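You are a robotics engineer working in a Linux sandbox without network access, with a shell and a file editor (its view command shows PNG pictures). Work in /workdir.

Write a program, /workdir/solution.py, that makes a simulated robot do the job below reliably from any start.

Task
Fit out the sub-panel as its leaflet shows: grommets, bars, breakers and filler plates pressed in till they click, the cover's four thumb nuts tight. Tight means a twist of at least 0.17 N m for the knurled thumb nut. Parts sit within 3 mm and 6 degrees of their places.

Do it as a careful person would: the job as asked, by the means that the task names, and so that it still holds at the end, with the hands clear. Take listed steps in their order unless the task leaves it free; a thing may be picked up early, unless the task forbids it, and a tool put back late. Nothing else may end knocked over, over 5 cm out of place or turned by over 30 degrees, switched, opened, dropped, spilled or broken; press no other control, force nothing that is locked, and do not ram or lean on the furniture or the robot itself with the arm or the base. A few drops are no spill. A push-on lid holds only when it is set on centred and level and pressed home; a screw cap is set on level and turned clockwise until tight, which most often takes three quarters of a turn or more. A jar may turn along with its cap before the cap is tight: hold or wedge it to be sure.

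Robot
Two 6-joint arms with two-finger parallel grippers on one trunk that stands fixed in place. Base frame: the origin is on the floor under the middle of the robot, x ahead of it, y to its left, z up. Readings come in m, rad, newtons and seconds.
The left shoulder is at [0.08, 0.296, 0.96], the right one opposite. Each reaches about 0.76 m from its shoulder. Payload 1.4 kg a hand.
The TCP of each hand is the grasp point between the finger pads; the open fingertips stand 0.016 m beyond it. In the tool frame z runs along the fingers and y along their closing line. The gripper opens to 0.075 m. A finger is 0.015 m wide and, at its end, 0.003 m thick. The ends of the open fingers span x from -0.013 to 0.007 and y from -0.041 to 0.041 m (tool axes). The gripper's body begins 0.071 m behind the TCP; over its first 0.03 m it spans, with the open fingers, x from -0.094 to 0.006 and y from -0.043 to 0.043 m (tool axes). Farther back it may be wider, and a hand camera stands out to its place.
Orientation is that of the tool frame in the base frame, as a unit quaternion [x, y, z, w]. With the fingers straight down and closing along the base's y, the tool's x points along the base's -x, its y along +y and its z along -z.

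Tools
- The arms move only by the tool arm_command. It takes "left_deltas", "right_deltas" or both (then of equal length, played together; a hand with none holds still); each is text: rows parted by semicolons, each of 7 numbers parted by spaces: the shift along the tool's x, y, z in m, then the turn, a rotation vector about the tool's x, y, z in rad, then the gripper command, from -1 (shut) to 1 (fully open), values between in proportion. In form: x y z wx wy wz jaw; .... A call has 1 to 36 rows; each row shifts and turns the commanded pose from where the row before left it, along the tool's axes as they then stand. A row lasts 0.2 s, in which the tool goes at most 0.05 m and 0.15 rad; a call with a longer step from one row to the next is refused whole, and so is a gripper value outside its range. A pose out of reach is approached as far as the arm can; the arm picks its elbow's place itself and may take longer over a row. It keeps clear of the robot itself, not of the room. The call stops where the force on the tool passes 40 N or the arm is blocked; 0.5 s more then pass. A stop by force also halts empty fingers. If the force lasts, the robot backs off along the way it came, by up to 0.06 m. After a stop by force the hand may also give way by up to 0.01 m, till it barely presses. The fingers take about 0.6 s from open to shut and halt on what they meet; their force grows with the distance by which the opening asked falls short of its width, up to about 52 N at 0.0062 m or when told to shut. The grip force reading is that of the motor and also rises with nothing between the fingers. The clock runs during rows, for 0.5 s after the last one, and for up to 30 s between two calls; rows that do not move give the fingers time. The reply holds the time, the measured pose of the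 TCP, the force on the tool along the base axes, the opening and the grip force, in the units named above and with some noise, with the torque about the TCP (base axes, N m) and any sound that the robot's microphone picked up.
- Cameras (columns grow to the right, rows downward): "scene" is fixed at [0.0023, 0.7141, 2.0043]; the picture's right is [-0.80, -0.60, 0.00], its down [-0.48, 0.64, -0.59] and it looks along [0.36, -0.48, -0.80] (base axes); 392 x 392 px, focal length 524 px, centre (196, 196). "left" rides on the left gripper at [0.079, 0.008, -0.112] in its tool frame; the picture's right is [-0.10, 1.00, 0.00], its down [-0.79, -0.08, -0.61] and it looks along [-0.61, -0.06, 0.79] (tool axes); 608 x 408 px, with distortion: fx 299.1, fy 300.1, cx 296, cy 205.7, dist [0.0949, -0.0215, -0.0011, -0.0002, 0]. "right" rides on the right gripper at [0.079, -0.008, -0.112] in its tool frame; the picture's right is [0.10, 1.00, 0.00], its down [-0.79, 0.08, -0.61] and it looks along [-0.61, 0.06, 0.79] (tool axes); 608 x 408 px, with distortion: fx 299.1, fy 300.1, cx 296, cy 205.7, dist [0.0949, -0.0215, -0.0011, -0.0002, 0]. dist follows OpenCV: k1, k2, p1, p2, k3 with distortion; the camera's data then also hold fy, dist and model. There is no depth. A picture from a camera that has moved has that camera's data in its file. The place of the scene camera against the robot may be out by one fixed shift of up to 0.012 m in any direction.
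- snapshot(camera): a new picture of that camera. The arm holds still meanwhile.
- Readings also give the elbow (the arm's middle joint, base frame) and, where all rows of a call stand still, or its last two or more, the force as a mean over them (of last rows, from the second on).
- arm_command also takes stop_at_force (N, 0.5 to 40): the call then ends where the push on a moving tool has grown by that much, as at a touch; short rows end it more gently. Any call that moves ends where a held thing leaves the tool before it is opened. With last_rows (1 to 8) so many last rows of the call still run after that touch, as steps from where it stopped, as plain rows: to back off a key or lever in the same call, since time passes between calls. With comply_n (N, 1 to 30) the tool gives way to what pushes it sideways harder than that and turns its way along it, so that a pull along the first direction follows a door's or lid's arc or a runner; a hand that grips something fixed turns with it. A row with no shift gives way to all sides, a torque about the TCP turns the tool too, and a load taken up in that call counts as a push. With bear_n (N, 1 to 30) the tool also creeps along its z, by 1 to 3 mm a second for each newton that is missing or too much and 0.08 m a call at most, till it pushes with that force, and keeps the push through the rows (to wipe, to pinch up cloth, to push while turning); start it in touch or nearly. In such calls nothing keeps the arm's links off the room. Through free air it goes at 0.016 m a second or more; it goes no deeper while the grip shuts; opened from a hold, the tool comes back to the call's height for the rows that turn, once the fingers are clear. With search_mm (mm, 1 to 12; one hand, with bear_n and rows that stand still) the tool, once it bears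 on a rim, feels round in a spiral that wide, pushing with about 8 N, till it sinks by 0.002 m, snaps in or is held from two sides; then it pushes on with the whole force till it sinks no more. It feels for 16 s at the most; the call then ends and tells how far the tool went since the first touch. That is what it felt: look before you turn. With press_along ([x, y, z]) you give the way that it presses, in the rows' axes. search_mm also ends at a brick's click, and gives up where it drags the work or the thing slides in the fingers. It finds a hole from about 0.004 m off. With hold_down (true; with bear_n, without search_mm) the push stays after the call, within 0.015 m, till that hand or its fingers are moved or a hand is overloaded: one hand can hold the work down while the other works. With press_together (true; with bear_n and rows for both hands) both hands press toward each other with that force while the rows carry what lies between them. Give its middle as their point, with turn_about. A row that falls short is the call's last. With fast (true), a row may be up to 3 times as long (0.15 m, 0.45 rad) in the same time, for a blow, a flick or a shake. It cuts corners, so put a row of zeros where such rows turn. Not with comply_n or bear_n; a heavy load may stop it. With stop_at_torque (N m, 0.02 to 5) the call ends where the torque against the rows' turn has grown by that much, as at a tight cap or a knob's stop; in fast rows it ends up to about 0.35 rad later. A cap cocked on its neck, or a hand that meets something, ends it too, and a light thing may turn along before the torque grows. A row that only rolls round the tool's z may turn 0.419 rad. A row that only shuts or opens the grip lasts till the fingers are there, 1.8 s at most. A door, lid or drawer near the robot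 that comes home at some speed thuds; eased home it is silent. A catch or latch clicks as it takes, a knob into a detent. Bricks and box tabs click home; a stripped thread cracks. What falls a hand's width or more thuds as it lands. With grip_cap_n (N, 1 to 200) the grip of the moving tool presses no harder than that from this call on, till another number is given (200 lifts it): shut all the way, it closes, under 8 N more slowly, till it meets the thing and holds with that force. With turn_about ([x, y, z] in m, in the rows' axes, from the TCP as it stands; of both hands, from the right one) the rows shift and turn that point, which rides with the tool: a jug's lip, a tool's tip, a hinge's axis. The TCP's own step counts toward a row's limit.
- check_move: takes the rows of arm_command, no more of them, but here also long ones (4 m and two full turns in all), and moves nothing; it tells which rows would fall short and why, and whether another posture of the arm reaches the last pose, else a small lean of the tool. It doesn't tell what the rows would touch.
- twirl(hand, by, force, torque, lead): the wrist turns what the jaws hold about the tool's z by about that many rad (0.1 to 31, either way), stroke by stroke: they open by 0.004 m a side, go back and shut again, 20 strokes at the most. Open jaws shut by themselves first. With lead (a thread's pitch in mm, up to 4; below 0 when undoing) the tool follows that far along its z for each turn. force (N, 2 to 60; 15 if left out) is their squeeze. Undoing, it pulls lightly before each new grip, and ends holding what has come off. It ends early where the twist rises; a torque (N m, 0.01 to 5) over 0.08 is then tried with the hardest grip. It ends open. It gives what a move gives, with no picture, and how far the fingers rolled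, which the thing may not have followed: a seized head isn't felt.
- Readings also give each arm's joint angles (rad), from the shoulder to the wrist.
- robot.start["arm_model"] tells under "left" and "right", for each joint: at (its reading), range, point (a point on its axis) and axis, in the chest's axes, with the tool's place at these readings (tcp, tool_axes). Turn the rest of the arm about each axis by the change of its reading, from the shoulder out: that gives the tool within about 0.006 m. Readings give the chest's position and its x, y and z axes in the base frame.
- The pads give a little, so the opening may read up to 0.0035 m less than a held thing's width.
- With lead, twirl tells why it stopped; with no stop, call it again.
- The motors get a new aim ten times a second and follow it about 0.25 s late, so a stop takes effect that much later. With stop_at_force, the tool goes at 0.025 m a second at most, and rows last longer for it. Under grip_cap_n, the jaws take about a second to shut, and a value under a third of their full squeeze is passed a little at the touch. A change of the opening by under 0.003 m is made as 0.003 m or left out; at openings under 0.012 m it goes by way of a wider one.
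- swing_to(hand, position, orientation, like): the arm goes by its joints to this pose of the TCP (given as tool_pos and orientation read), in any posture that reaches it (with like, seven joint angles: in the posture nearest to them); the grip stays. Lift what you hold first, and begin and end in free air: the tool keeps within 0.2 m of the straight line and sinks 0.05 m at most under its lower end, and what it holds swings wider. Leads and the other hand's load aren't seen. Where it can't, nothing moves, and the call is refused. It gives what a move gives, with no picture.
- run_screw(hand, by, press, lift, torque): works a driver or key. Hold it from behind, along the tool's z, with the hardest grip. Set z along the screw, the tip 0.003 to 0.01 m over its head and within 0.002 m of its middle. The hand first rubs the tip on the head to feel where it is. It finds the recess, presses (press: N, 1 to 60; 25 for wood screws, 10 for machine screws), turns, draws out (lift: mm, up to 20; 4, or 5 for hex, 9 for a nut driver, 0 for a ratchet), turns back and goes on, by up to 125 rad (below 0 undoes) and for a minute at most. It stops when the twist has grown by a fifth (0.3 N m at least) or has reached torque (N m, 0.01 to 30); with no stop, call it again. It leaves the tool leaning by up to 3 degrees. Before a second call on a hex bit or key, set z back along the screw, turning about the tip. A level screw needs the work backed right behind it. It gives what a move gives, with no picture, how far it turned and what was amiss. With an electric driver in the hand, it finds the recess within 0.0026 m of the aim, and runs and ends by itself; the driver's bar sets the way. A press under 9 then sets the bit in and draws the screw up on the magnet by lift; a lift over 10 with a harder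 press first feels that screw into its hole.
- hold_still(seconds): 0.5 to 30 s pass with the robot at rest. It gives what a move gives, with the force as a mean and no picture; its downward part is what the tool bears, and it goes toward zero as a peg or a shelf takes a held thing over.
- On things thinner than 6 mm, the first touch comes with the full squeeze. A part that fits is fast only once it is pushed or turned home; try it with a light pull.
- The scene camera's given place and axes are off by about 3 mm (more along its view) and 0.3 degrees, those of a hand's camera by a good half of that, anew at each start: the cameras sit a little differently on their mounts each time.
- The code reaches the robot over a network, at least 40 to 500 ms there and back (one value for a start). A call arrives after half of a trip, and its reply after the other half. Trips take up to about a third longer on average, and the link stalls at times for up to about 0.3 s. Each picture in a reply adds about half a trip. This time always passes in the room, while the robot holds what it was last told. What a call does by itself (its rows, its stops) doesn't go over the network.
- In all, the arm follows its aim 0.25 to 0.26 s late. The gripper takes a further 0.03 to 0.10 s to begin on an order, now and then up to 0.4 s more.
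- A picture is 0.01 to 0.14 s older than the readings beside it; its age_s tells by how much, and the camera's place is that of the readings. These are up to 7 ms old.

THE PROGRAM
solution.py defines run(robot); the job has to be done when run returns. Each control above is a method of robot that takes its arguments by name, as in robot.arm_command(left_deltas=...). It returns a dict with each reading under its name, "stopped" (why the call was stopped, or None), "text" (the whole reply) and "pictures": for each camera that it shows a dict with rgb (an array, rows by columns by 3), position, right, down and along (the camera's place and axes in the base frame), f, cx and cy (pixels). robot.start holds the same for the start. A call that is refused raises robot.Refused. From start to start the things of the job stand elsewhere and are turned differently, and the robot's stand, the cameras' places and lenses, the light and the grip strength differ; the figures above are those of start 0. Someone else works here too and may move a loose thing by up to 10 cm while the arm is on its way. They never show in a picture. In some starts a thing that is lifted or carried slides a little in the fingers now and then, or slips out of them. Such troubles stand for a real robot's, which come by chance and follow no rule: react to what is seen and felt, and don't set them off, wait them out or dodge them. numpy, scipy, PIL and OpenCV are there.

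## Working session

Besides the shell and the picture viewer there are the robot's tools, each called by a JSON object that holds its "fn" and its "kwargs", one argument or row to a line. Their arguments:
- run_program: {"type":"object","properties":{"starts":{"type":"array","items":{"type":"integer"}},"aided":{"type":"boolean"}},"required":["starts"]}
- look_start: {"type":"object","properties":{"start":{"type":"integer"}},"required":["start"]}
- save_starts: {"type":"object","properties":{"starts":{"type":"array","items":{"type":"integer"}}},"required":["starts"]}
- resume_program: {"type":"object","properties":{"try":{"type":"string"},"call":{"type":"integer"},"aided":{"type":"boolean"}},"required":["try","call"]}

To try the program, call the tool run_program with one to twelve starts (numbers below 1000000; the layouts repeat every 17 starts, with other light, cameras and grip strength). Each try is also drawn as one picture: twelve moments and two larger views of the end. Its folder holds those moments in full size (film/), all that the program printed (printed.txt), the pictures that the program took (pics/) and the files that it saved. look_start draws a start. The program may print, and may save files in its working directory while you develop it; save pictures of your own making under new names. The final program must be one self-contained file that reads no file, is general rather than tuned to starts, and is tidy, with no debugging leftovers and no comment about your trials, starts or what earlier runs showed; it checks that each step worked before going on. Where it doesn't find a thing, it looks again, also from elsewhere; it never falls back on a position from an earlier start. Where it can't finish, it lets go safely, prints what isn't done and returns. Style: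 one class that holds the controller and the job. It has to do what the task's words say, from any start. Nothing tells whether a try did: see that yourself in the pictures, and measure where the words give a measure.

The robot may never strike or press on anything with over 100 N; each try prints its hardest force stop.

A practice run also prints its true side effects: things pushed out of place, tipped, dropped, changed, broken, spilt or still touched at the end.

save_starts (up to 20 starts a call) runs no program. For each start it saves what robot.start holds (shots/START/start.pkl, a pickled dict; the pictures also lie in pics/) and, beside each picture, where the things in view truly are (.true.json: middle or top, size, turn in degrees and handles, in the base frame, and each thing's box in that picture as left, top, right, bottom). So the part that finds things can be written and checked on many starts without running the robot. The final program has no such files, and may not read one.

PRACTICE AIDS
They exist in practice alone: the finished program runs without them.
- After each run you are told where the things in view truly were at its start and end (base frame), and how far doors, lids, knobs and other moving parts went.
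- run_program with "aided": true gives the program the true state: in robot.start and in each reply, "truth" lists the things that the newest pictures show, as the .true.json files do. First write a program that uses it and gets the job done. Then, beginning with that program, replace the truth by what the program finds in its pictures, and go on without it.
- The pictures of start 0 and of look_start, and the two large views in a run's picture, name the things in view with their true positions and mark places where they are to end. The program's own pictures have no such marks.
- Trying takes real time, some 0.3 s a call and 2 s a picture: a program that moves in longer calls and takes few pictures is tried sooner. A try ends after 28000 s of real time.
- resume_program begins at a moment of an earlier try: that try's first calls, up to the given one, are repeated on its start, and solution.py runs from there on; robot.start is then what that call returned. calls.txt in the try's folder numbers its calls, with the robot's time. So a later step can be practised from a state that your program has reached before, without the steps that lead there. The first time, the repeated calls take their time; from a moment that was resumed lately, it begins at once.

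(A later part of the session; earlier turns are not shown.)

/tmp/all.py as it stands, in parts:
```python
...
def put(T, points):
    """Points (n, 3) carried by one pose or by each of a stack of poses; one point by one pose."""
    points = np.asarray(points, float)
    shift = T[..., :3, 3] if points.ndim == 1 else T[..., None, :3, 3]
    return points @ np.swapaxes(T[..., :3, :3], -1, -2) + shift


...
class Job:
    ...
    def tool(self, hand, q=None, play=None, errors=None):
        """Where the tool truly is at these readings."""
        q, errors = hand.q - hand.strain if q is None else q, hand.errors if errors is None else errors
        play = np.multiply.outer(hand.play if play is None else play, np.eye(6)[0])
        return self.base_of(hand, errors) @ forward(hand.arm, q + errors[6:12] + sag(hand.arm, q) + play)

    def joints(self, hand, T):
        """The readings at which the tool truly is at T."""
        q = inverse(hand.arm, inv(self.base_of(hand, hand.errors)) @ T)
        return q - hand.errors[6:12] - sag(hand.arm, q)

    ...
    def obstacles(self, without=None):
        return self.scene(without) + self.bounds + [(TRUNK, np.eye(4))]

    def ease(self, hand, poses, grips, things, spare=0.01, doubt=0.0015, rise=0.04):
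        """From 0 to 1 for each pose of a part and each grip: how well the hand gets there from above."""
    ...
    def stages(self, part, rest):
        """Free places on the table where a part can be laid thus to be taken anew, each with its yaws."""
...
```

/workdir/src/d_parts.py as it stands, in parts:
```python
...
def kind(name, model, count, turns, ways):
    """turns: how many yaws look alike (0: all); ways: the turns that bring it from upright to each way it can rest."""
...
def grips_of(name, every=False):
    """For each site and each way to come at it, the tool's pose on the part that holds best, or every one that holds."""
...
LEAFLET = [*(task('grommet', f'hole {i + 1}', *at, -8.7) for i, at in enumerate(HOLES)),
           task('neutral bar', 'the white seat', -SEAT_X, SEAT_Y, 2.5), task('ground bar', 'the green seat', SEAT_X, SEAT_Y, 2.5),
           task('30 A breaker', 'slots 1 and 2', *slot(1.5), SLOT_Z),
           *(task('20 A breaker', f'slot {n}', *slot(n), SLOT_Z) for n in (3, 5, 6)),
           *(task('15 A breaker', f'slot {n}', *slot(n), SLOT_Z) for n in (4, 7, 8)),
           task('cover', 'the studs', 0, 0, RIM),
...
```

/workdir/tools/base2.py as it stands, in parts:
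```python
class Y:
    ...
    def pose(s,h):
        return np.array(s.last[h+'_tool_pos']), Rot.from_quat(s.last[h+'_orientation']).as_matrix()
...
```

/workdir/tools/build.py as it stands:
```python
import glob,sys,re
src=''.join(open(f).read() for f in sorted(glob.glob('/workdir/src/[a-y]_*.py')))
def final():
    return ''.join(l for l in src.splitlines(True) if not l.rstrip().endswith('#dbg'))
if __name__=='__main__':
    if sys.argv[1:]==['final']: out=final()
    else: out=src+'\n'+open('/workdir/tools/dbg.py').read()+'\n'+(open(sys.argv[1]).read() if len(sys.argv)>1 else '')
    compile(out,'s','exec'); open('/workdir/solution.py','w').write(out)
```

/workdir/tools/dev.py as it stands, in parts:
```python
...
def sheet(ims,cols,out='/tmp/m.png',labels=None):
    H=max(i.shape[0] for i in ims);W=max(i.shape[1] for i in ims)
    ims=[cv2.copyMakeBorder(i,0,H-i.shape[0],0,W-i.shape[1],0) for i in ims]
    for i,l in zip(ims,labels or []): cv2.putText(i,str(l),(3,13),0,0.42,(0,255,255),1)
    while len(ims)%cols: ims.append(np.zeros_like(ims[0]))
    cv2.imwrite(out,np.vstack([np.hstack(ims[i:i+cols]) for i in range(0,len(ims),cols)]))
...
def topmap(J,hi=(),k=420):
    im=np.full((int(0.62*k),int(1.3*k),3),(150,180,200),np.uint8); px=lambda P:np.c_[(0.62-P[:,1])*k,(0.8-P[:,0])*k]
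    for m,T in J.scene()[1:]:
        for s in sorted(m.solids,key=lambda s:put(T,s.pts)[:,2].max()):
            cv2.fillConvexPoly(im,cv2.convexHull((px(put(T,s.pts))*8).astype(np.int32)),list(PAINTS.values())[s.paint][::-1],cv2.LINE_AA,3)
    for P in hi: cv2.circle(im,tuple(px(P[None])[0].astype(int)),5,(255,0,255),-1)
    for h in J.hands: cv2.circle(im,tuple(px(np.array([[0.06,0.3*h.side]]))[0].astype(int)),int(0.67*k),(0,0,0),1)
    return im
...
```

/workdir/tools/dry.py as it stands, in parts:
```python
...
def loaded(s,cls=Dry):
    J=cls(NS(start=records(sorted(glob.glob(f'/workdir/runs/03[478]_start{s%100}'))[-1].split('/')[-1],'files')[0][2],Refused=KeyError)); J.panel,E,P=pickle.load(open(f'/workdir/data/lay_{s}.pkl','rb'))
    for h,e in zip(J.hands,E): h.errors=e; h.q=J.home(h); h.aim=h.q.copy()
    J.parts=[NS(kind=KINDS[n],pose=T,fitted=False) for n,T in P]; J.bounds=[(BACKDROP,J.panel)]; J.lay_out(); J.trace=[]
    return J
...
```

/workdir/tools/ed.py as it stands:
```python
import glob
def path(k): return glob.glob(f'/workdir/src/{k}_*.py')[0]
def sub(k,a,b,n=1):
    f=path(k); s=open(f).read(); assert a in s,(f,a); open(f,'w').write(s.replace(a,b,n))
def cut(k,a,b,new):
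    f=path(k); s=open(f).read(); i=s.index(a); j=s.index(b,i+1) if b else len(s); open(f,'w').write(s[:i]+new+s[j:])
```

```bash
cd /workdir; cat src/a_geom.py; cat tools/dbg.py
```

```text
"""Fit out the sub-panel: grommets, bars, breakers, cover, thumb nuts and filler plates.

Everything is found by fitting solid models to the hand cameras' pictures. The panel also serves as the
target on which the arms' readings are calibrated. Poses are 4 x 4 matrices in metres; models are drawn in mm.
"""
from contextlib import suppress
from functools import lru_cache
from types import SimpleNamespace as NS

import cv2
import numpy as np
from scipy.spatial import ConvexHull
from scipy.spatial.transform import Rotation

# ---------------------------------------------------------------- poses

X, Y, Z = 0, 1, 2
UP = np.array([0.0, 0.0, 1.0])


def frame(shift=(0, 0, 0), turn=(0, 0, 0)):
    shift, turn = np.broadcast_arrays(np.asarray(shift, float), np.asarray(turn, float))
    T = np.zeros(shift.shape[:-1] + (4, 4))
    T[..., :3, :3] = Rotation.from_rotvec(turn.reshape(-1, 3).copy()).as_matrix().reshape(T[..., :3, :3].shape)
    T[..., :3, 3], T[..., 3, 3] = shift, 1
    return T


def about(axis, angle):
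    angle = np.asarray(angle, float)
    T = np.zeros(angle.shape + (4, 4))
    i, j = (axis + 1) % 3, (axis + 2) % 3
    T[..., axis, axis] = T[..., 3, 3] = 1
    T[..., i, i] = T[..., j, j] = np.cos(angle)
    T[..., j, i] = np.sin(angle)
    T[..., i, j] = -T[..., j, i]
    return T


def inv(T):
    out = np.zeros_like(T)
    out[..., :3, :3] = np.swapaxes(T[..., :3, :3], -1, -2)
    out[..., :3, 3] = -(out[..., :3, :3] @ T[..., :3, 3:])[..., 0]
    out[..., 3, 3] = 1
    return out


def put(T, points):
    """Points (n, 3) carried by one pose or by each of a stack of poses; one point by one pose."""
    points = np.asarray(points, float)
    shift = T[..., :3, 3] if points.ndim == 1 else T[..., None, :3, 3]
    return points @ np.swapaxes(T[..., :3, :3], -1, -2) + shift


def twist(T):
    """A pose as its shift and rotation vector."""
    turn = Rotation.from_matrix(T[..., :3, :3].reshape(-1, 3, 3)).as_rotvec()
    return np.concatenate([T[..., :3, 3], turn.reshape(T.shape[:-2] + (3,))], -1)


def untwist(v):
    return frame(v[..., :3], v[..., 3:])


def flat_poses(rows, height):
    """Level poses from rows of x, y and yaw."""
    T = about(Z, rows[..., 2])
    T[..., :2, 3], T[..., Z, 3] = rows[..., :2], height
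    return T


def lifted(T, height):
    return frame(np.multiply.outer(height, UP)) @ T


def aimed(at, heading, lean, roll=0):
    """A tool pose with the fingers leaning from straight down toward a heading."""
    return frame(at) @ about(Z, heading) @ about(Y, np.pi - lean) @ about(Z, roll)


def norm(v):
    return np.linalg.norm(v, axis=-1)


def grid(*axes):
    return np.stack(np.meshgrid(*axes, indexing='ij'), -1).reshape(-1, len(axes))


def settle_fit(misses, x, trusted):
    """Robust least squares for a nearly linear problem; the first `trusted` misses are never outliers."""
    for _ in range(2):
        r = misses(x)
        J = np.array([misses(x + d) - r for d in 1e-5 * np.eye(len(x))]).T * 1e5
        w = np.ones(len(r))
        for _ in range(8):
            d = -np.linalg.solve(J.T @ (J * w[:, None]), J.T @ (w * r))
            w[trusted:] = 1 / (1 + ((r + J @ d)[trusted:] / 2.5) ** 2)
        x = x + d
    return x


# ---------------------------------------------------------------- the arm

AXES = (Z, Y, Y, Y, X, Z)
JOINTS = [0, 1, 3, 4, 5, 6]
MASSES = ((1, (0, 0, 0.13), 1.2), (2, (-0.04, 0, 0.12), 0.9), (3, (0, 0, 0.04), 0.4), (4, (0, 0, 0.02), 0.4),
          (5, (0, 0, 0.07), 0.6))


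def arm_geometry(model, chest):
    """Links and limits of an arm, with its joints counted from the upright posture."""
    at, axis, point, limits = (np.array(model[key])[JOINTS] for key in ('at', 'axis', 'point', 'range'))
    side = np.sign(axis[0, Z])
    sign, zero = np.array([side, 1, 1, 1, side, side]), np.array([0, 0, 0, 0, np.pi / 2, 0])
    q = (at - zero) * sign
    point = np.vstack([point, model['tcp']]) + chest
    point[4] = point[5] = point[5] + axis[5] * ((point[4] - point[5]) @ axis[5])
    links, T = [], np.eye(4)
    for i in range(7):
        links.append(put(inv(T), point[i]))
        T = T @ frame(links[-1]) @ (about(AXES[i], q[i]) if i < 6 else np.eye(4))
    limits = np.sort((limits - zero[:, None]) * sign[:, None], 1)
    return NS(links=np.array(links), shifts=frame(links), limits=limits, sign=sign, zero=zero)


def link_frames(arm, q):
    T, out = np.eye(4), []
    for i in range(6):
        T = T @ arm.shifts[i] @ about(AXES[i], q[..., i])
        out.append(T)
    return out + [T @ arm.shifts[6]]


def forward(arm, q):
    return link_frames(arm, q)[6]


def inverse(arm, T):
    L, R = arm.links, T[..., :3, :3]
    wrist = T[..., :3, 3] - R @ L[6] - L[0]
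    q0 = np.arctan2(wrist[..., Y], wrist[..., X])
    M = about(Z, -q0)[..., :3, :3] @ R
    pitch = np.arctan2(M[..., 0, 2], M[..., 2, 2]) % (2 * np.pi)
    r = np.hypot(wrist[..., X], wrist[..., Y]) - L[1, X] - L[4, Z] * np.sin(pitch)
    h = wrist[..., Z] - L[1, Z] - L[4, Z] * np.cos(pitch)
    upper, fore = L[2, Z], np.hypot(L[3, X], L[3, Z])
    elbow = np.arccos(((r * r + h * h - upper ** 2 - fore ** 2) / (2 * upper * fore)).clip(-1, 1))
    q1 = np.arctan2(r, h) - np.arctan2(fore * np.sin(elbow), upper + fore * np.cos(elbow))
    q2 = elbow + np.arctan2(-L[3, X], L[3, Z])
    return np.stack([q0, q1, q2, pitch - q1 - q2, -np.arcsin(M[..., 1, 2].clip(-1, 1)),
                     np.arctan2(M[..., 1, 0], M[..., 1, 1])], -1)


def slack(arm, q):
    """How far a posture is from the joints' limits and from a stretched elbow."""
    return np.minimum(np.minimum(q - arm.limits[:, 0], arm.limits[:, 1] - q).min(-1), q[..., 2] - 0.45)


def sag(arm, q):
    """What the joints give under the arm's weight, unseen by the motors."""
    F = link_frames(arm, q)
    torque = np.zeros(q.shape)
    for j in (3, 4):
        for link, centre, mass in MASSES:
            if link >= j:
                lever = F[link][..., :3, :3] @ np.array(centre) + F[link][..., :3, 3] - F[j][..., :3, 3]
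                torque[..., j] -= (np.cross(lever, 9.81 * mass * UP) * F[j][..., :3, AXES[j]]).sum(-1)
    return np.array([0, 0, 0, 0.009, 0, 0]) * torque + np.array([0, 0, 0, 0.002, 0.004, 0]) * np.tanh(torque / 0.1)


import pickle as _pickle, time as _time
np.set_printoptions(suppress=True,linewidth=200)
_out=None; _rec=None; _n=[0,0.0]
def log(*a):
    global _out
    _out=_out or open('log.txt','w'); print('[%d %.0f]'%tuple(_n),*a,file=_out,flush=True)
class Recorder:
    def __init__(s,robot):
        s.r=robot; s.Refused=robot.Refused; s.start=robot.start; s.f=open('rec.pkl','wb'); s.keep('start',{},robot.start)
    def keep(s,name,k,r):
        _pickle.dump((name,k,{a:({c:{x:y for x,y in p.items() if x!='rgb'} for c,p in b.items()} if a=='pictures' else b) for a,b in r.items()}),s.f); s.f.flush()
        _n[1]=r.get('time',_n[1])
    def __getattr__(s,name):
        def call(**k):
            if _n[1]>6000: raise SystemError('out of time')
            r=getattr(s.r,name)(**k); _n[0]+=1; s.keep(name,k,r); return r
        return call
_views=[]
def keep(J,view,tag):
    name=lambda p:p.kind.name
    _pickle.dump(dict(call=_n[0],tag=tag,hand=view.hand.name,pose=view.pose,f=view.f,centre=view.centre,rgb=cv2.imencode('.png',view.rgb)[1],valid=np.packbits(view.valid),whole=np.packbits(view.whole),panel=J.panel,
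        parts=[(name(p),p.pose) for p in J.parts],mount=J.camera_mount(view.hand),hands=[(h.name,J.tool(h),h.width,[i for i,p in enumerate(J.parts) if p is h.held]) for h in J.hands]),open('views.pkl','ab'))
    log('   view',len(_views),tag); _views.append(0)
import io as _io, base64 as _b64, zlib as _zlib
def _statics():
    out={}
    for n,k in KINDS.items():
        out['k'+n]=k
        for i,r in enumerate(k.rests): out['r%d'%i+n]=r
    for i,t in enumerate(LEAFLET): out['t%d'%i]=t
    return out
def checkpoint(J,tag=''):
    ids={id(v):k for k,v in _statics().items()}
    class P(_pickle.Pickler):
        def persistent_id(s,o): return ids.get(id(o))
    b=_io.BytesIO(); P(b).dump({k:v for k,v in vars(J).items() if k not in('robot','reading','views')})
    open(f'state_{_n[0]}.txt','w').write(_b64.b64encode(_zlib.compress(b.getvalue())).decode()); log('CHECKPOINT',_n[0],tag)
def restore(robot,blob,n=0):
    S=_statics()
    class U(_pickle.Unpickler):
        def persistent_load(s,k): return S[k]
    J=Job.__new__(Job); vars(J).update(U(_io.BytesIO(_zlib.decompress(_b64.b64decode(blob)))).load()); J.robot=robot; J.reading=robot.start if robot else None; J.views=[]; _n[0]=n
    return J
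```

```bash
cd /workdir/tools; sed -i "s|glob.glob(f'/workdir/src/{k}_\*.py')\[0\]|sorted(glob.glob(f'/workdir/src/{k}*.py'))[0]|" ed.py; cat ed.py | head -3; cat dev.py | head -60; ./par dry.py "[123]" "[131]"
```

```text
import glob
def path(k): return sorted(glob.glob(f'/workdir/src/{k}*.py'))[0]
def sub(k,a,b,n=1):
import pickle, glob, sys, time
import build,os
open('/tmp/all.py','w').write(build.src); exec(compile(build.src,'/tmp/all.py','exec'))
np.set_printoptions(suppress=True,linewidth=200)
def log(*a):
    if os.environ.get('V'): print(*a)
def draw(v, items, scale=2, crop=None, gamma=1):
    im = cv2.resize((255*(v.rgb/255.)**gamma).astype(np.uint8), None, fx=scale, fy=scale, interpolation=cv2.INTER_CUBIC)
    for uv, col in items:
        for p in uv: cv2.circle(im, tuple(int(x) for x in np.round(((p + 0.5) * scale - 0.5) * 8)), 6, col, -1, cv2.LINE_AA, 3)
    if crop is not None: 
        c=[int(max(0,x)*scale) for x in crop]; im = im[c[1]:c[3], c[0]:c[2]]
    return np.ascontiguousarray(cv2.rotate(im, cv2.ROTATE_180)[..., ::-1])
def sheet(ims,cols,out='/tmp/m.png',labels=None):
    H=max(i.shape[0] for i in ims);W=max(i.shape[1] for i in ims)
    ims=[cv2.copyMakeBorder(i,0,H-i.shape[0],0,W-i.shape[1],0) for i in ims]
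    for i,l in zip(ims,labels or []): cv2.putText(i,str(l),(3,13),0,0.42,(0,255,255),1)
    while len(ims)%cols: ims.append(np.zeros_like(ims[0]))
    cv2.imwrite(out,np.vstack([np.hstack(ims[i:i+cols]) for i in range(0,len(ims),cols)]))
def tcp(last,h): return frame(last[h+'_tool_pos'],Rotation.from_quat(last[h+'_orientation']).as_rotvec())
def records(run,pics=False):
    out=[]; f=open(f'/workdir/runs/{run}/rec.pkl','rb')
    while True:
        try: out.append(pickle.load(f))
        except (EOFError,pickle.UnpicklingError): break
    if pics:
        files={c:sorted(glob.glob(f'/workdir/runs/{run}/pics/*_{c}.png'),key=lambda f:int(f.split('/')[-1].split('_')[0])) for c in('left','right','scene')}
        for i,r in enumerate(out):
            for c,p in r[2].get('pictures',{}).items():
                p['file']=files[c].pop(0)
                if pics==True or i==0: load(p)
    return out
def load(p):
    if 'rgb' not in p: p['rgb']=cv2.imread(p['file'])[...,::-1]
    return p
def topmap(J,hi=(),k=420):
    im=np.full((int(0.62*k),int(1.3*k),3),(150,180,200),np.uint8); px=lambda P:np.c_[(0.62-P[:,1])*k,(0.8-P[:,0])*k]
    for m,T in J.scene()[1:]:
        for s in sorted(m.solids,key=lambda s:put(T,s.pts)[:,2].max()):
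            cv2.fillConvexPoly(im,cv2.convexHull((px(put(T,s.pts))*8).astype(np.int32)),list(PAINTS.values())[s.paint][::-1],cv2.LINE_AA,3)
    for P in hi: cv2.circle(im,tuple(px(P[None])[0].astype(int)),5,(255,0,255),-1)
    for h in J.hands: cv2.circle(im,tuple(px(np.array([[0.06,0.3*h.side]]))[0].astype(int)),int(0.67*k),(0,0,0),1)
    return im
def keep(*a): pass
def checkpoint(*a): pass
def kept(run):
    out=[]; f=open(glob.glob(f'/workdir/runs/{run}*/views.pkl')[0],'rb')
    while True:
        try: out.append(NS(**pickle.load(f)))
        except (EOFError,pickle.UnpicklingError): return out
def opened(v):
    if v.rgb.ndim<3:
        v.rgb=cv2.imdecode(v.rgb,1); H,W=v.rgb.shape[:2]; v.size=np.array([W,H]); v.log=np.log(cv2.GaussianBlur(v.rgb.astype(np.float32),(0,0),0.8)+20)
        v.valid,v.whole=[np.unpackbits(a)[:H*W].reshape(H,W)>0 for a in(v.valid,v.whole)]
    return v
def overlay(v,scale=1,crop=None,gamma=0.7,marks=True):
    opened(v); b=inv(v.pose); things=[(PANEL,b@v.panel)]+[(KINDS[n].model,b@T) for n,T in v.parts]; hs=[x for n,T,w,_ in v.hands for x in hand_shapes(w,b@T,PALM)]
    items=[(outline(v,m,T,[t for t in things if t[1] is not T]+hs).uv[::2 if scale<2 else 1],(0,255,0) if m is PANEL else (255,0,255)) for m,T in things] if marks else []
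    return draw(v,items,scale,crop,gamma)
def state(run,call):
123 90s 178MB 0:l78 1:r55 2:l17sr78 3:l46h 4:l46h 5:l34h 6:l41 7:l28h 8:l14h 9:l14hh 10:r04hh 11:r02sFAIL(there is no  [[0.16, -0.1]]) 12:r99~Psr94~Psr96~Psr98~Psr97~Psr96~Psr94~Psr98~Psr92~Psr93~Psr93~Psr95~Psr97~Psr94~Psr93~Psr96~PsFAIL(the part was [[0.4, -0.37]]) 13:l99a240/0 14:r91a231/6 15:r96a240/0 16:l40a225/12 17:l35 18:l40sr87
131 142s 432MB 0:r78 1:l77 2:r66 3:l20~Ps< nut r11 0.34 [ -1. -96.]>< nut l11 0.18 [  3. 236.]>< nut l stick 0.28 [  -2. -196.]>l00Psl23h 4:l34h 5:l33h 6:l24h 7:l40h 8:r24sr51 9:l16h 10:l23h 11:l16sr47 12:r99 13:r99a240/0 14:r99a237/0 15:r89a240/0 16:l96a216/12 17:r54 18:<late l11 0.05 [ 1. 59.]>FAIL(no filler pl [[0.18, -0.01]])
```

```bash
cd /workdir; tools/r <<'EOF'
from dry import *
ims=[]
for s in (123,131,17,30):
    J=loaded(s); ims.append(topmap(J,k=520))
    print(s,[(p.kind.name[:7],put(p.pose,p.kind.middle).round(3)[:2].tolist()) for p in J.parts if put(p.pose,p.kind.middle)[0]<0.24])
sheet(ims,2,labels=[123,131,17,30])
EOF
```

```text
123 [('15 A br', [0.158, -0.111]), ('thumb n', [0.222, -0.146]), ('thumb n', [0.214, -0.046]), ('grommet', [0.215, 0.077])]
131 [('15 A br', [0.191, 0.264]), ('neutral', [0.224, 0.073]), ('filler ', [0.178, -0.068]), ('thumb n', [0.186, 0.362]), ('thumb n', [0.18, -0.143]), ('thumb n', [0.224, -0.257]), ('thumb n', [0.227, -0.147])]
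17 []
30 []
```

View /tmp/m.png

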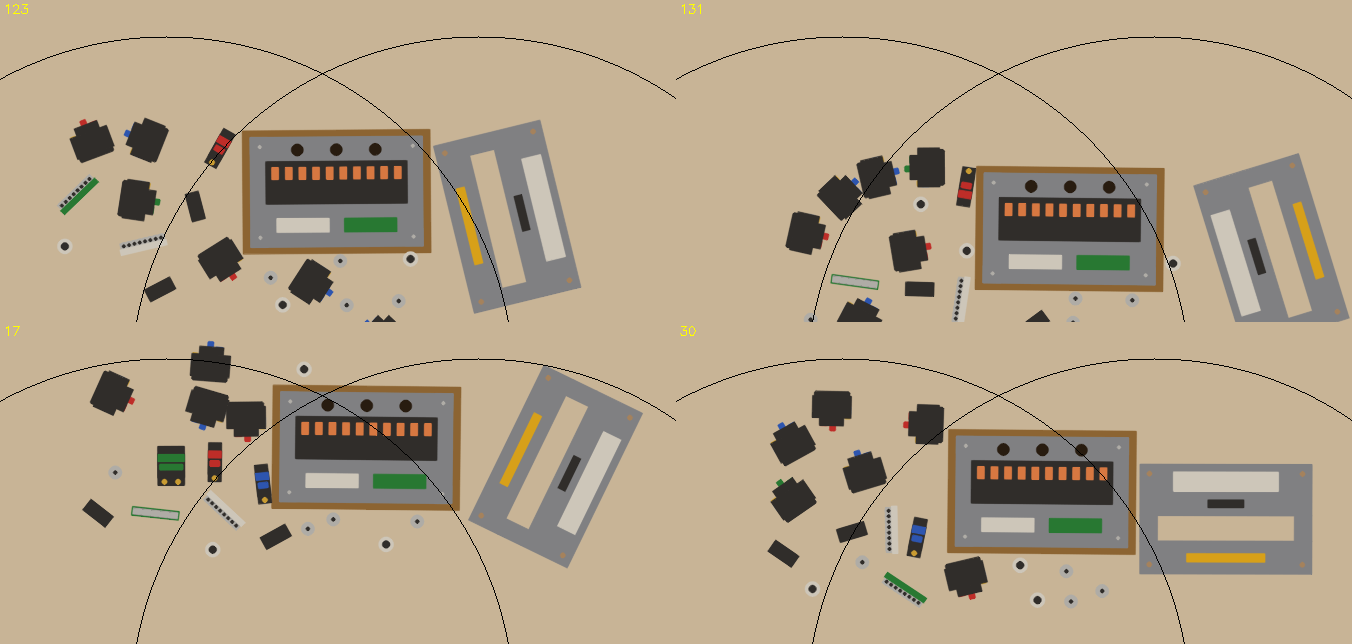

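```bash
cd /workdir/tools; V=1 timeout 500 python3 dry.py "[123]" "[11,12]" 2>&1 | cut -c1-200 | head -40
```

```text
pick 15 A breaker right depth 1 value 0.03 then stand ease 0.29 [ 0.158 -0.111  0.752]
   travel right way 21 room 4 ends [16. -6.]
ASIDE cover right value 0.99 extra 0 [ 0.384 -0.354  0.751]
   travel right way 0 room 6 ends [16. 16.]
   travel right way 0 room 6 ends [16. 16.]
   travel right way 0 room 6 ends [16. 16.]
pick cover right depth 1 value 0.11 then stand ease 0.33 [ 0.4   -0.41   0.751]
   travel right way 0 room 6 ends [16. 16.]
   travel right way 0 room 6 ends [16. 16.]
stand right depth 1 value 0.33
   travel right way 57 room 2 ends [16. 16.]
pick cover right depth 0 value 0.97 then seat ease 0.98 [ 0.4   -0.41   0.751]
   travel right way 0 room 6 ends [16. 16.]
   travel right way 0 room 6 ends [16. 16.]
seat right depth 0 value 0.98
   travel right way 2 room 4 ends [16. 16.]
123 24s 155MB 11:r02FAIL(there is no  [[0.16, -0.11]]) 12:r97~Psr11sr96
```

```bash
cd /workdir; tools/r <<'EOF'
from dry import *
J=loaded(123)
cov=[p for p in J.parts if p.kind.name=='cover'][0]
J.parts=[p for p in J.parts if p.kind.name in('cover','thumb nut','filler plate')]
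g=grips_of('cover'); tk=LEAFLET[12]
print(len(g.tool), J.hands[1].arm.limits.round(2))
for h in J.hands:
    a=J.ease(h,cov.pose[None],g,J.obstacles(cov))[0]
    b=J.ease(h,(J.panel@tk.seat)[None],g,J.obstacles(cov),0.006,0.0008)[0]
    for k in np.flatnonzero((a>0)|(b>0)):
        if g.seats[k] and k%2==0: print(h.name,k,g.way[k].round(2),g.worth[k].round(2),a[k].round(2),b[k].round(2),J.joints(h,cov.pose@g.tool[k]).round(2),J.joints(h,J.panel@tk.seat@g.tool[k]).round(2))
print(len(J.stages(cov,cov.kind.rests[0])))
EOF
```

```text
116 [[-2.58  3.02]
 [-1.54  2.06]
 [ 0.03  3.05]
 [-1.54  1.54]
 [-1.54  1.54]
 [-2.06  2.06]]
left 4 2.3 1.01 0.0 0.87 [-1.26  1.55  0.23  1.32 -0.8  -1.46] [-0.59  0.55  1.82  0.25  0.7   0.78]
left 6 2.51 1.01 0.0 0.92 [-1.22  1.52  0.23  1.34 -0.59 -1.42] [-0.65  0.61  1.63  0.53  0.52  0.81]
left 8 2.62 1.01 0.0 0.95 [-1.19  1.52  0.23  1.35 -0.48 -1.41] [-0.68  0.65  1.52  0.66  0.43  0.81]
left 10 2.72 1.01 0.0 0.97 [-1.17  1.51  0.23  1.37 -0.38 -1.39] [-0.72  0.71  1.41  0.79  0.35  0.8 ]
left 12 2.83 1.01 0.0 0.98 [-1.14  1.51  0.23  1.38 -0.27 -1.37] [-0.75  0.77  1.27  0.92  0.26  0.79]
left 14 2.93 1.01 0.0 0.99 [-1.12  1.51  0.23  1.4  -0.17 -1.35] [-0.78  0.86  1.14  1.05  0.18  0.78]
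left 16 3.04 1.01 0.0 0.73 [-1.09  1.52  0.23  1.41 -0.07 -1.33] [-0.8   0.95  0.96  1.2   0.11  0.76]
right 4 2.3 1.01 0.87 0.0 [-0.45  0.43  2.63 -0.58 -0.48 -0.44] [0.82 1.41 0.24 2.24 0.53 2.63]
right 6 2.51 1.01 0.92 0.0 [-0.37  0.39  2.47 -0.2  -0.34 -0.45] [0.77 1.18 0.59 1.91 0.43 2.5 ]
right 8 2.62 1.01 0.95 0.0 [-0.34  0.41  2.37 -0.03 -0.27 -0.45] [0.74 1.02 0.85 1.71 0.38 2.44]
right 10 2.72 1.01 0.97 0.0 [-0.31  0.44  2.27  0.13 -0.21 -0.44] [0.72 0.91 1.04 1.54 0.31 2.39]
right 12 2.83 1.01 0.98 0.0 [-0.28  0.49  2.17  0.28 -0.15 -0.43] [0.68 0.82 1.19 1.4  0.24 2.33]
right 14 2.93 1.01 0.95 0.0 [-0.25  0.55  2.06  0.41 -0.09 -0.41] [0.65 0.75 1.32 1.27 0.16 2.29]
right 16 3.04 1.01 0.98 0.0 [-0.23  0.62  1.94  0.55 -0.04 -0.4 ] [0.61 0.69 1.44 1.15 0.08 2.24]
right 18 3.14 1.01 1.0 0.0 [-0.2   0.7   1.82  0.7   0.01 -0.38] [ 0.58  0.63  1.54  1.04 -0.    2.21]
right 20 3.25 1.01 0.98 0.0 [-0.18  0.78  1.69  0.84  0.05 -0.36] [ 0.54  0.59  1.63  0.93 -0.1   2.17]
right 22 3.35 1.01 0.96 0.0 [-0.17  0.87  1.55  0.98  0.09 -0.33] [ 0.5   0.56  1.71  0.83 -0.19  2.14]
right 24 3.46 1.01 0.86 0.0 [-0.15  0.97  1.4   1.13  0.12 -0.31] [ 0.46  0.54  1.79  0.73 -0.29  2.11]
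right 26 3.56 1.01 0.62 0.0 [-0.14  1.08  1.24  1.29  0.16 -0.28] [ 0.43  0.53  1.85  0.64 -0.39  2.09]
right 32 35.29 1.01 0.0 0.9 [-0.16  1.04  1.29  1.59  0.27  2.9 ] [ 0.49  0.49  1.85  0.46 -0.64 -0.89]
right 34 35.5 1.01 0.0 0.76 [-0.13  1.3   0.91  1.93  0.3   2.98] [ 0.41  0.48  1.99  0.22 -0.84 -0.87]
4
```

```bash
cd /workdir; cat src/b_vision.py
```

```text
# ---------------------------------------------------------------- solid models and their fit to pictures

PAINTS = dict(wood=(165, 130, 92), board=(140, 100, 50), steel=(128, 128, 130), black=(48, 45, 42), hole=(40, 28, 16),
              copper=(215, 120, 65), white=(205, 198, 185), metal=(175, 172, 166), green=(40, 120, 50),
              red=(190, 45, 40), blue=(45, 85, 175), brass=(200, 155, 50), yellow=(215, 160, 25), hand=(55, 53, 50))
PAINT = {name: i for i, name in enumerate(PAINTS)}
COLOURS = [PAINT[name] for name in ('green', 'red', 'blue', 'yellow', 'copper')]
TINT = np.log(np.array(list(PAINTS.values()), float) + 20)
OPPONENT = np.array([[1 / 3, 1 / 3, 1 / 3], [0.9, -0.9, 0], [0.45, 0.45, -0.9]])


def solid(paint, corners, step=2.5, edges=True):
    """A convex solid, with marks spread along its edges."""
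    pts = np.array(corners, float) / 1000
    hull = ConvexHull(pts)
    planes, face = np.unique(np.round(hull.equations, 6) + 0.0, axis=0, return_inverse=True)
    marks = []
    for i, neighbours in enumerate(hull.neighbors if edges else []):
        for j in neighbours:
            if i < j and face[i] != face[j]:
                a, b = pts[list(set(hull.simplices[i]) & set(hull.simplices[j]))]
                count = max(1, round(norm(b - a) * 1000 / step))
                for t in (np.arange(count) + 0.5) / count:
                    marks.append([*(a + t * (b - a)), *(b - a) / norm(b - a), *planes[face[i], :3], *planes[face[j], :3]])
    low, high = pts.min(0), pts.max(0)
    return NS(paint=PAINT[paint], planes=planes, pts=pts, faces=pts[hull.simplices], normals=hull.equations[:, :3],
              low=low, high=high, radius=norm(pts - (low + high) / 2).max(), marks=np.array(marks).reshape(-1, 12))


def box(paint, x, y, z, foot=0, top=0, **options):
    """x and y are spans, or lengths about zero; the foot and the top may be chamfered."""
    x, y = [np.array((-v / 2, v / 2) if np.isscalar(v) else v) for v in (x, y)]
    levels = (z[0], foot), (z[0] + foot, 0), (z[1] - top, 0), (z[1], top)
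    return solid(paint, np.unique(np.vstack([grid(x + (c, -c), y + (c, -c), [h]) for h, c in levels]), axis=0), **options)


def rod(paint, at, diameter, span, axis=Z, sides=16, **options):
    angle = (np.arange(sides) + 0.5) * 2 * np.pi / sides
    radius = np.resize(diameter, 2) / 2 / np.cos(np.pi / sides) ** 0.67
    pts = np.array([(at[0] + r * np.cos(a), at[1] + r * np.sin(a), h) for a in angle for r, h in zip(radius, span)])
    return solid(paint, pts[:, {Z: [0, 1, 2], Y: [0, 2, 1]}[axis]], **options)


def shape(solids):
    low, high = np.min([s.low for s in solids], 0), np.max([s.high for s in solids], 0)
    return NS(solids=solids, marks=np.vstack([s.marks for s in solids]), low=low, high=high, corners=grid(*zip(low, high)),
              owner=np.concatenate([np.full(len(s.marks), i) for i, s in enumerate(solids)]),
              mids=np.array([(s.low + s.high) / 2 for s in solids]), radii=np.array([s.radius for s in solids]))


def shell(solids, spacing):
    """Points all over the surface of some solids."""
    pts = [s.pts for s in solids]
    for corners in np.vstack([s.faces for s in solids]):
        n = int(np.ceil(2 * norm(corners - np.roll(corners, 1, 0)).max() / spacing))
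        share = grid(np.arange(n + 1), np.arange(n + 1)) / n
        pts.append(corners[0] + share[share.sum(1) <= 1] @ (corners[1:] - corners[0]))
    pts = np.vstack(pts)
    return pts[np.unique(np.round(pts / spacing), axis=0, return_index=True)[1]]


def gaps(things, pts, far=0.02):
    """How far each point is from the nearest of a list of (shape, pose); below zero inside one."""
    flat = np.ascontiguousarray(pts.reshape(-1, 3).T)
    out, low, high = np.full(flat.shape[1], far), flat.min(1, initial=9) - far, flat.max(1, initial=-9) + far
    for model, T in things:
        corners = put(T, model.corners)
        if (corners.min(0) < high).all() and (corners.max(0) > low).all():
            local = T[:3, :3].T @ (flat - T[:3, 3:])
            near = np.flatnonzero((np.abs(local - model.corners.mean(0)[:, None]) < (model.high - model.low)[:, None] / 2 + far).all(0))
            local = local[:, near]
            for s in model.solids if len(near) else ():
                if s.high[Z] - s.low[Z] > 4e-4:
                    out[near] = np.minimum(out[near], (s.planes[:, :3] @ local + s.planes[:, 3:]).max(0))
    return out.reshape(pts.shape[:-1])


def cast(scene, rays):
    """The nearest hit of each camera ray on a list of (shape, pose in the camera's frame)."""
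    n = len(rays)
    hit = NS(depth=np.full(n, 9.0), thing=np.full(n, -1), solid=np.full(n, -1), paint=np.full(n, -1),
             normal=np.zeros((n, 3)))
    length2 = (rays ** 2).sum(1)
    for k, (model, T) in enumerate(scene):
        eye, local = -T[:3, 3] @ T[:3, :3], rays @ T[:3, :3]
        rel = model.mids - eye
        near = (rel ** 2).sum(1)[:, None] - np.maximum(rel @ local.T, 0) ** 2 / length2 < model.radii[:, None] ** 2
        for i in np.flatnonzero(near.any(1)):
            s, idx = model.solids[i], np.flatnonzero(near[i])
            slope = s.planes[:, :3] @ local[idx].T + 1e-12
            t = -(s.planes[:, :3] @ eye + s.planes[:, 3])[:, None] / slope
            enter = np.where(slope < 0, t, -9)
            first = enter.max(0)
            ok = (first < np.where(slope > 0, t, 9).min(0)) & (first > 0) & (first < hit.depth[idx])
            if ok.any():
                idx = idx[ok]
                hit.depth[idx], hit.thing[idx], hit.solid[idx], hit.paint[idx] = first[ok], k, i, s.paint
                hit.normal[idx] = s.planes[enter[:, ok].argmax(0), :3] @ T[:3, :3].T
    return hit


def develop(picture):
    """A picture freed of its distortion, with the camera's pose as it was read."""
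    (h, w), f, centre = picture['rgb'].shape[:2], picture['f'], np.array([picture['cx'], picture['cy']])
    lens = np.array([[f, 0, centre[0]], [0, picture.get('fy', f), centre[1]], [0, 0, 1]])
    f *= 1.06
    ideal = np.array([[f, 0, centre[0]], [0, f, centre[1]], [0, 0, 1]])
    distortion = np.array(picture.get('dist', np.zeros(5)), float)
    mx, my = cv2.initUndistortRectifyMap(lens, distortion, None, ideal, (w, h), cv2.CV_32FC1)
    rgb = cv2.remap(picture['rgb'].astype(np.float32), mx, my, cv2.INTER_CUBIC, borderMode=cv2.BORDER_REPLICATE)
    axes = Rotation.from_matrix(np.array([picture[key] for key in ('right', 'down', 'along')]).T)
    return NS(log=np.log(cv2.GaussianBlur(rgb.clip(0, 255), (0, 0), 0.8) + 20), f=f, centre=centre, size=np.array([w, h]),
              rgb=rgb.clip(0, 255).astype(np.uint8),  #dbg
              valid=(mx > 1) & (mx < w - 2) & (my > 3) & (my < h - 2), read=frame(picture['position'], axes.as_rotvec()))


def pixels(view, P):
    return P[..., :2] / np.maximum(P[..., 2:], 1e-3) * view.f + view.centre


def rays_at(view, uv):
    return np.c_[(uv - view.centre) / view.f, np.ones(len(uv))]


def sample(image, uv):
    flat = np.asarray(uv, np.float32).reshape(-1, 2)
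    where = np.vstack([flat, np.zeros((256 - len(flat) % 256, 2), np.float32)]).reshape(-1, 256, 2)
    out = cv2.remap(image, where, None, cv2.INTER_LINEAR, borderMode=cv2.BORDER_REPLICATE)
    return out.reshape(-1, *image.shape[2:])[:len(flat)].reshape(*uv.shape[:-1], *image.shape[2:])


def outline(view, model, T, others=()):
    """The edge marks of a model that the camera can see, with the colour step expected across each."""
    m, R = model.marks, T[:3, :3]
    P = put(T, m[:, :3])
    front_a, front_b = (m[:, 6:9] @ R.T * P).sum(1) < 0, (m[:, 9:] @ R.T * P).sum(1) < 0
    smooth = (m[:, 6:9] * m[:, 9:]).sum(1) > 0.85
    uv = pixels(view, P)
    inside = (P[:, Z] > 0.02) & (uv > 3).all(1) & (uv < view.size - 4).all(1)
    idx = np.flatnonzero(np.where(smooth, front_a != front_b, front_a | front_b) & inside)
    idx = idx[view.valid[uv[idx, 1].astype(int), uv[idx, 0].astype(int)]]
    P, uv = P[idx], uv[idx]
    along = pixels(view, P + m[idx, 3:6] @ R.T * 1e-3) - uv
    span = norm(along) + 1e-9
    normal = along[:, ::-1] * (-1, 1) / span[:, None]
    hit = cast([(model, T), *others], rays_at(view, np.vstack([uv + normal * d for d in (-0.15, 0.15, -2, 2)])))
    thing, owner, depth, paint, face = (a.reshape(4, len(idx), *a.shape[1:])
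                                        for a in (hit.thing, hit.solid, hit.depth, hit.paint, hit.normal))
    before = depth < P[:, Z] - 0.002
    own = ((thing[:2] == 0) & (owner[:2] == model.owner[idx]) & (np.abs(depth[:2] - P[:, Z]) < 0.002)).any(0)
    covered = before[:2].any(0) | ((thing[2:] != 0) & before[2:]).any(0)
    differs = (paint[2] != paint[3]) | ((face[2] * face[3]).sum(1) < 0.8) | (np.abs(depth[2] - depth[3]) > 0.012)
    clean = (paint[0] == paint[2]) & (paint[1] == paint[3])
    keep = own & ~covered & differs & clean & (span > 0.25e-3 * view.f / P[:, Z])
    step = np.where((paint[2:] >= 0).all(0)[:, None], TINT[paint[3]] - TINT[paint[2]], 0) @ OPPONENT.T
    return NS(idx=idx[keep], pts=m[idx[keep], :3], normal=normal[keep], step=step[keep], uv=uv[keep])


def matches(view, marks, uv, reach):
    """For each mark: how far across its edge the picture's edge lies, and how sure that is."""
    t = np.arange(-reach - 1.5, reach + 1.6, 0.5)
    profile = sample(view.log, uv[:, None] + marks.normal[:, None] * t[:, None]) @ OPPONENT.T
    slope, t = profile[:, 2:] - profile[:, :-2], t[1:-1]
    size = norm(marks.step)[:, None]
    signed = np.maximum((slope * (marks.step / (size + 1e-9))[:, None]).sum(2), 0)
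    r = np.where(size > 0.45, signed, np.abs(slope[..., 0]))
    peak = (r[:, 1:-1] >= r[:, :-2]) & (r[:, 1:-1] > r[:, 2:])
    merit = peak * np.sqrt(r[:, 1:-1]) * np.exp(-0.5 * (t[1:-1] / (0.8 * reach)) ** 2)
    k, found = merit.argmax(1) + 1, merit.max(1) > 0
    a, b, c = (r[np.arange(len(k)), k + d] for d in (-1, 0, 1))
    offset = t[k] + 0.25 * (a - c) / np.minimum(a - 2 * b + c, -1e-6)
    return found * offset, found * b ** 2 / (b ** 2 + 0.04 ** 2)


def jacobian(view, T, marks):
    """Pixels across each edge per small shift and turn of the model in its own axes."""
    P = put(T, marks.pts)
    g = np.c_[marks.normal, -(marks.normal * P[:, :2]).sum(1) / P[:, Z]] * (view.f / P[:, 2:]) @ T[:3, :3]
    return np.c_[g, np.cross(marks.pts, g)]


def fit(view, model, T, others=(), prior=None, reaches=(8, 5, 3, 2, 1.5), centre=None):
    """Draw a model's pose in the camera's frame onto the picture's edges; None if too little of it shows."""
    prior = stiffness(0.02, 0.2) if prior is None else prior
    back = inv(T if centre is None else centre)
    for reach in reaches:
        marks = outline(view, model, T, others)
        if len(marks.idx) < 10:
            return None
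        for _ in range(3):
            offset, sure = matches(view, marks, pixels(view, put(T, marks.pts)), reach)
            J, away, d = jacobian(view, T, marks), twist(back @ T), np.zeros(6)
            for scale in (reach, reach / 2, reach / 3):
                w = sure / (1 + ((offset - J @ d) / scale) ** 2) ** 2 / 4
                info = J.T @ (J * w[:, None])
                d = np.linalg.solve(info + prior, J.T @ (w * offset) - prior @ away)
            T = T @ untwist(d)
    good = sure * np.exp(-0.5 * ((offset - J @ d) / 0.7) ** 2)
    return NS(T=T, info=info, score=good.mean(), count=len(good), marks=marks, good=good)


def stiffness(shift, turn, at=np.eye(4)):
    """The information matrix of a pose that is known to within these spreads at a frame that it carries."""
    carry = np.kron(np.eye(2), at[:3, :3].T) @ np.block([[np.eye(3), np.cross(at[:3, 3], np.eye(3))], [np.zeros((3, 3)), np.eye(3)]])
    return carry.T @ np.diag(1 / np.r_[np.resize(shift, 3), np.resize(turn, 3)] ** 2) @ carry


# Lightness, warmth and greenness of each paint against the table's wood, and their spreads.
LOOKS = dict(wood=((-0.05, 0, 0), (0.22, 0.06, 0.015)), board=((-0.34, 0.12, 0.02), (0.2, 0.07, 0.017)),
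             steel=((-0.1, -0.33, -0.025), (0.34, 0.08, 0.013)), black=((-0.55, -0.32, -0.022), (0.42, 0.1, 0.013)),
             hole=((-1.3, 0.1, -0.01), (0.25, 0.15, 0.035)), copper=((-0.1, 0.35, -0.06), (0.35, 0.18, 0.035)),
             white=((0.35, -0.28, -0.013), (0.22, 0.07, 0.012)), metal=((0.2, -0.33, -0.02), (0.28, 0.07, 0.012)),
             green=((-0.35, -0.36, 0.35), (0.45, 0.13, 0.11)), red=((-0.2, 0.42, -0.35), (0.45, 0.26, 0.11)),
             blue=((-0.15, -0.97, -0.08), (0.4, 0.25, 0.035)), brass=((0, 0.37, 0.16), (0.4, 0.12, 0.05)),
             yellow=((0, 0.55, 0.23), (0.27, 0.22, 0.08)), hand=((-0.8, -0.2, -0.02), (0.25, 0.09, 0.015)))
COARSE = 2


def coarse_pixels(view):
    return grid(np.arange(0, view.size[1], COARSE), np.arange(0, view.size[0], COARSE))[:, ::-1].astype(float)


def rate_paints(view):
    """How well each paint suits each pixel of a coarse grid; the table sets the white balance, and glare has no hue."""
    features = view.log[::COARSE, ::COARSE] @ np.array([[1 / 3, 1, -0.5], [1 / 3, 0, 1], [1 / 3, -1, -0.5]])
    rays = rays_at(view, coarse_pixels(view)) @ view.pose[:3, :3].T
    spot = view.pose[:3, 3] + rays * ((TABLE_Z - view.pose[Z, 3]) / np.minimum(rays[:, 2:], -1e-3))
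    near = (np.abs(spot[:, :2] - (0.45, 0)) < (0.3, 0.55)).all(1).reshape(features.shape[:2])
    seen = features[near & view.valid[::COARSE, ::COARSE]]
    wood = np.quantile(np.vstack([seen, (4.9, 0.38, 0.03)]), (0.6, 0.75, 0.5), axis=0).diagonal()
    for spread in ((1, 0.12, 0.05), (1, 0.1, 0.04), (0.5, 0.08, 0.03), (0.5, 0.06, 0.02), (0.4, 0.05, 0.02)):
        w = np.exp(-0.5 * (((seen - wood) / spread) ** 2).sum(1))
        wood = (w @ seen + wood) / (w.sum() + 1)
    features = (features - wood).astype(np.float32)
    trust = np.where(view.log[::COARSE, ::COARSE].max(-1, keepdims=True) > np.log(268), np.float32((1, 0.2, 0.01)), 1)
    suits = np.stack([-2.5 * np.log1p((trust * ((features - mean) / spread) ** 2).sum(-1) / 4) - 0.3 * np.log(spread.prod())
                      for mean, spread in np.array([LOOKS[name] for name in PAINTS], np.float32)], -1)
    return np.maximum(suits - suits.max(-1, keepdims=True), -4).astype(np.float16)


def speckles(model, count):
    """Points spread over a model's open surface: place, normal, paint and the area that each stands for."""
    random, rows = np.random.default_rng(0), []
    areas = [norm(np.cross(s.faces[:, 1] - s.faces[:, 0], s.faces[:, 2] - s.faces[:, 0])) / 2 for s in model.solids]
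    worth = [4 if s.paint in COLOURS else 1 for s in model.solids]
    for s, area, k in zip(model.solids, areas, worth):
        n = int(np.ceil(count * k * area.sum() / sum(a.sum() for a in areas)))
        which = np.searchsorted(np.cumsum(area) / area.sum(), (np.arange(n) + 0.5) / n)
        pts = np.einsum('nk,nki->ni', random.dirichlet((1, 1, 1), n), s.faces[which])
        above = pts + s.normals[which] * 4e-4
        free = np.all([(above @ o.planes[:, :3].T + o.planes[:, 3]).max(1) > 0 for o in model.solids], 0)
        rows.append(np.c_[pts, s.normals[which], np.full(n, s.paint), np.full(n, area.sum() / n)][free])
    return np.vstack(rows)


def explain(view, scene, afresh=True):
    """Note on a view's coarse grid the depth of the known things (shape, pose) and how well their paints suit it."""
    size = view.suits.shape[:2]
    if afresh:
        view.depth, view.known = np.float32(9) * view.valid[::COARSE, ::COARSE], view.suits[..., 0].astype(np.float32)
        view.depth[[0, -1]] = view.depth[:, [0, -1]] = 0
    for model, T in scene:
        T = inv(view.pose) @ T
        corners = put(T, model.corners)
        uv = pixels(view, corners) / COARSE if corners[:, Z].min() > 0.01 else np.array([(0, 0), view.size])
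        (u0, v0), (u1, v1) = (np.clip(limit, 0, size[::-1]).astype(int) for limit in (uv.min(0), uv.max(0) + 2))
        v, u = grid(np.arange(v0, v1), np.arange(u0, u1)).T
        hit = cast([(model, T)], rays_at(view, np.c_[u, v] * COARSE))
        near = (hit.thing >= 0) & (hit.depth < view.depth[v, u])
        v, u = v[near], u[near]
        view.depth[v, u], view.known[v, u] = hit.depth[near], view.suits[v, u, hit.paint[near]]


def gains(view, dots, poses):
    """For each pose: how much better the picture is explained with the thing there, and the pixels seen."""
    T = (inv(view.pose) @ poses).astype(np.float32)
    dots = dots.astype(np.float32)
    P = T[:, :3, :3] @ dots[:, :3].T + T[:, :3, 3:]
    facing = -(np.einsum('nji,nj->ni', T[:, :3, :3], T[:, :3, 3]) @ dots[:, 3:6].T + (dots[:, :3] * dots[:, 3:6]).sum(1))
    depth = np.maximum(P[:, Z], 0.01)
    u, v = (((P[:, i] / depth * view.f + view.centre[i]) / COARSE + 0.5).clip(0, view.depth.shape[1 - i] - 1).astype(int)
            for i in (X, Y))
    area = np.maximum(facing, 0) * dots[:, 7] * view.f ** 2 / depth ** 3 * (depth < view.depth[v, u] + 0.003)
    return (area * (view.suits[v, u, dots[:, 6].astype(int)] - view.known[v, u])).sum(1), area.sum(1)


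def edge_gains(view, marks, poses, blur):
    """For each pose in the camera's frame: how much of the expected edges the picture shows there."""
    soft = cv2.GaussianBlur(view.log, (0, 0), blur) @ OPPONENT.T.astype(np.float32)
    use = np.arange(len(marks.idx))[::len(marks.idx) // 200 + 1]
    size, uv = norm(marks.step[use]), pixels(view, put(poses, marks.pts[use]))
    step = sample(soft, uv + blur * marks.normal[use]) - sample(soft, uv - blur * marks.normal[use])
    agree = np.where(size > 0.45, (step * marks.step[use]).sum(-1) / (size + 1e-9), np.abs(step[..., 0]))
    return np.sqrt((agree * sample(view.valid.astype(np.float32), uv)).clip(0, 0.25)).sum(-1) / max(len(use), 1)


def seek(view, model, T, others, prior):
    """Like fit, for a pose that may be as far off as the prior allows: the best of several starts."""
    marks, random = outline(view, model, T, others), np.random.default_rng(0)
    if len(marks.idx) < 10:
        return None
    spread = np.linalg.cholesky(np.linalg.inv(prior))
    draws = random.normal(size=(1500, 6))
    for blur, size in ((3, 0.3), (2, 0.12), (1.2, 0)):
        merit = edge_gains(view, marks, T @ untwist(draws @ spread.T), blur) - 0.002 * (draws ** 2).sum(1)
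        spots, best = pixels(view, put(T @ untwist(draws @ spread.T), marks.pts[::len(marks.pts) // 8])), []
        for _ in range(12 if size else 3):
            best.append(merit.argmax())
            merit[norm(spots - spots[best[-1]]).mean(1) < 1.2 * blur + 1] = -9
        draws = (draws[best][:, None] + size * random.normal(size=(len(best), 60 if size else 1, 6))).reshape(-1, 6)
    fits = [fit(view, model, start, others, prior, (4, 2.5, 1.5, 1.5), T) for start in [T, *(T @ untwist(draws @ spread.T))]]
    return max(filter(None, fits), key=lambda found: found.score * found.count ** 0.3, default=None)
```

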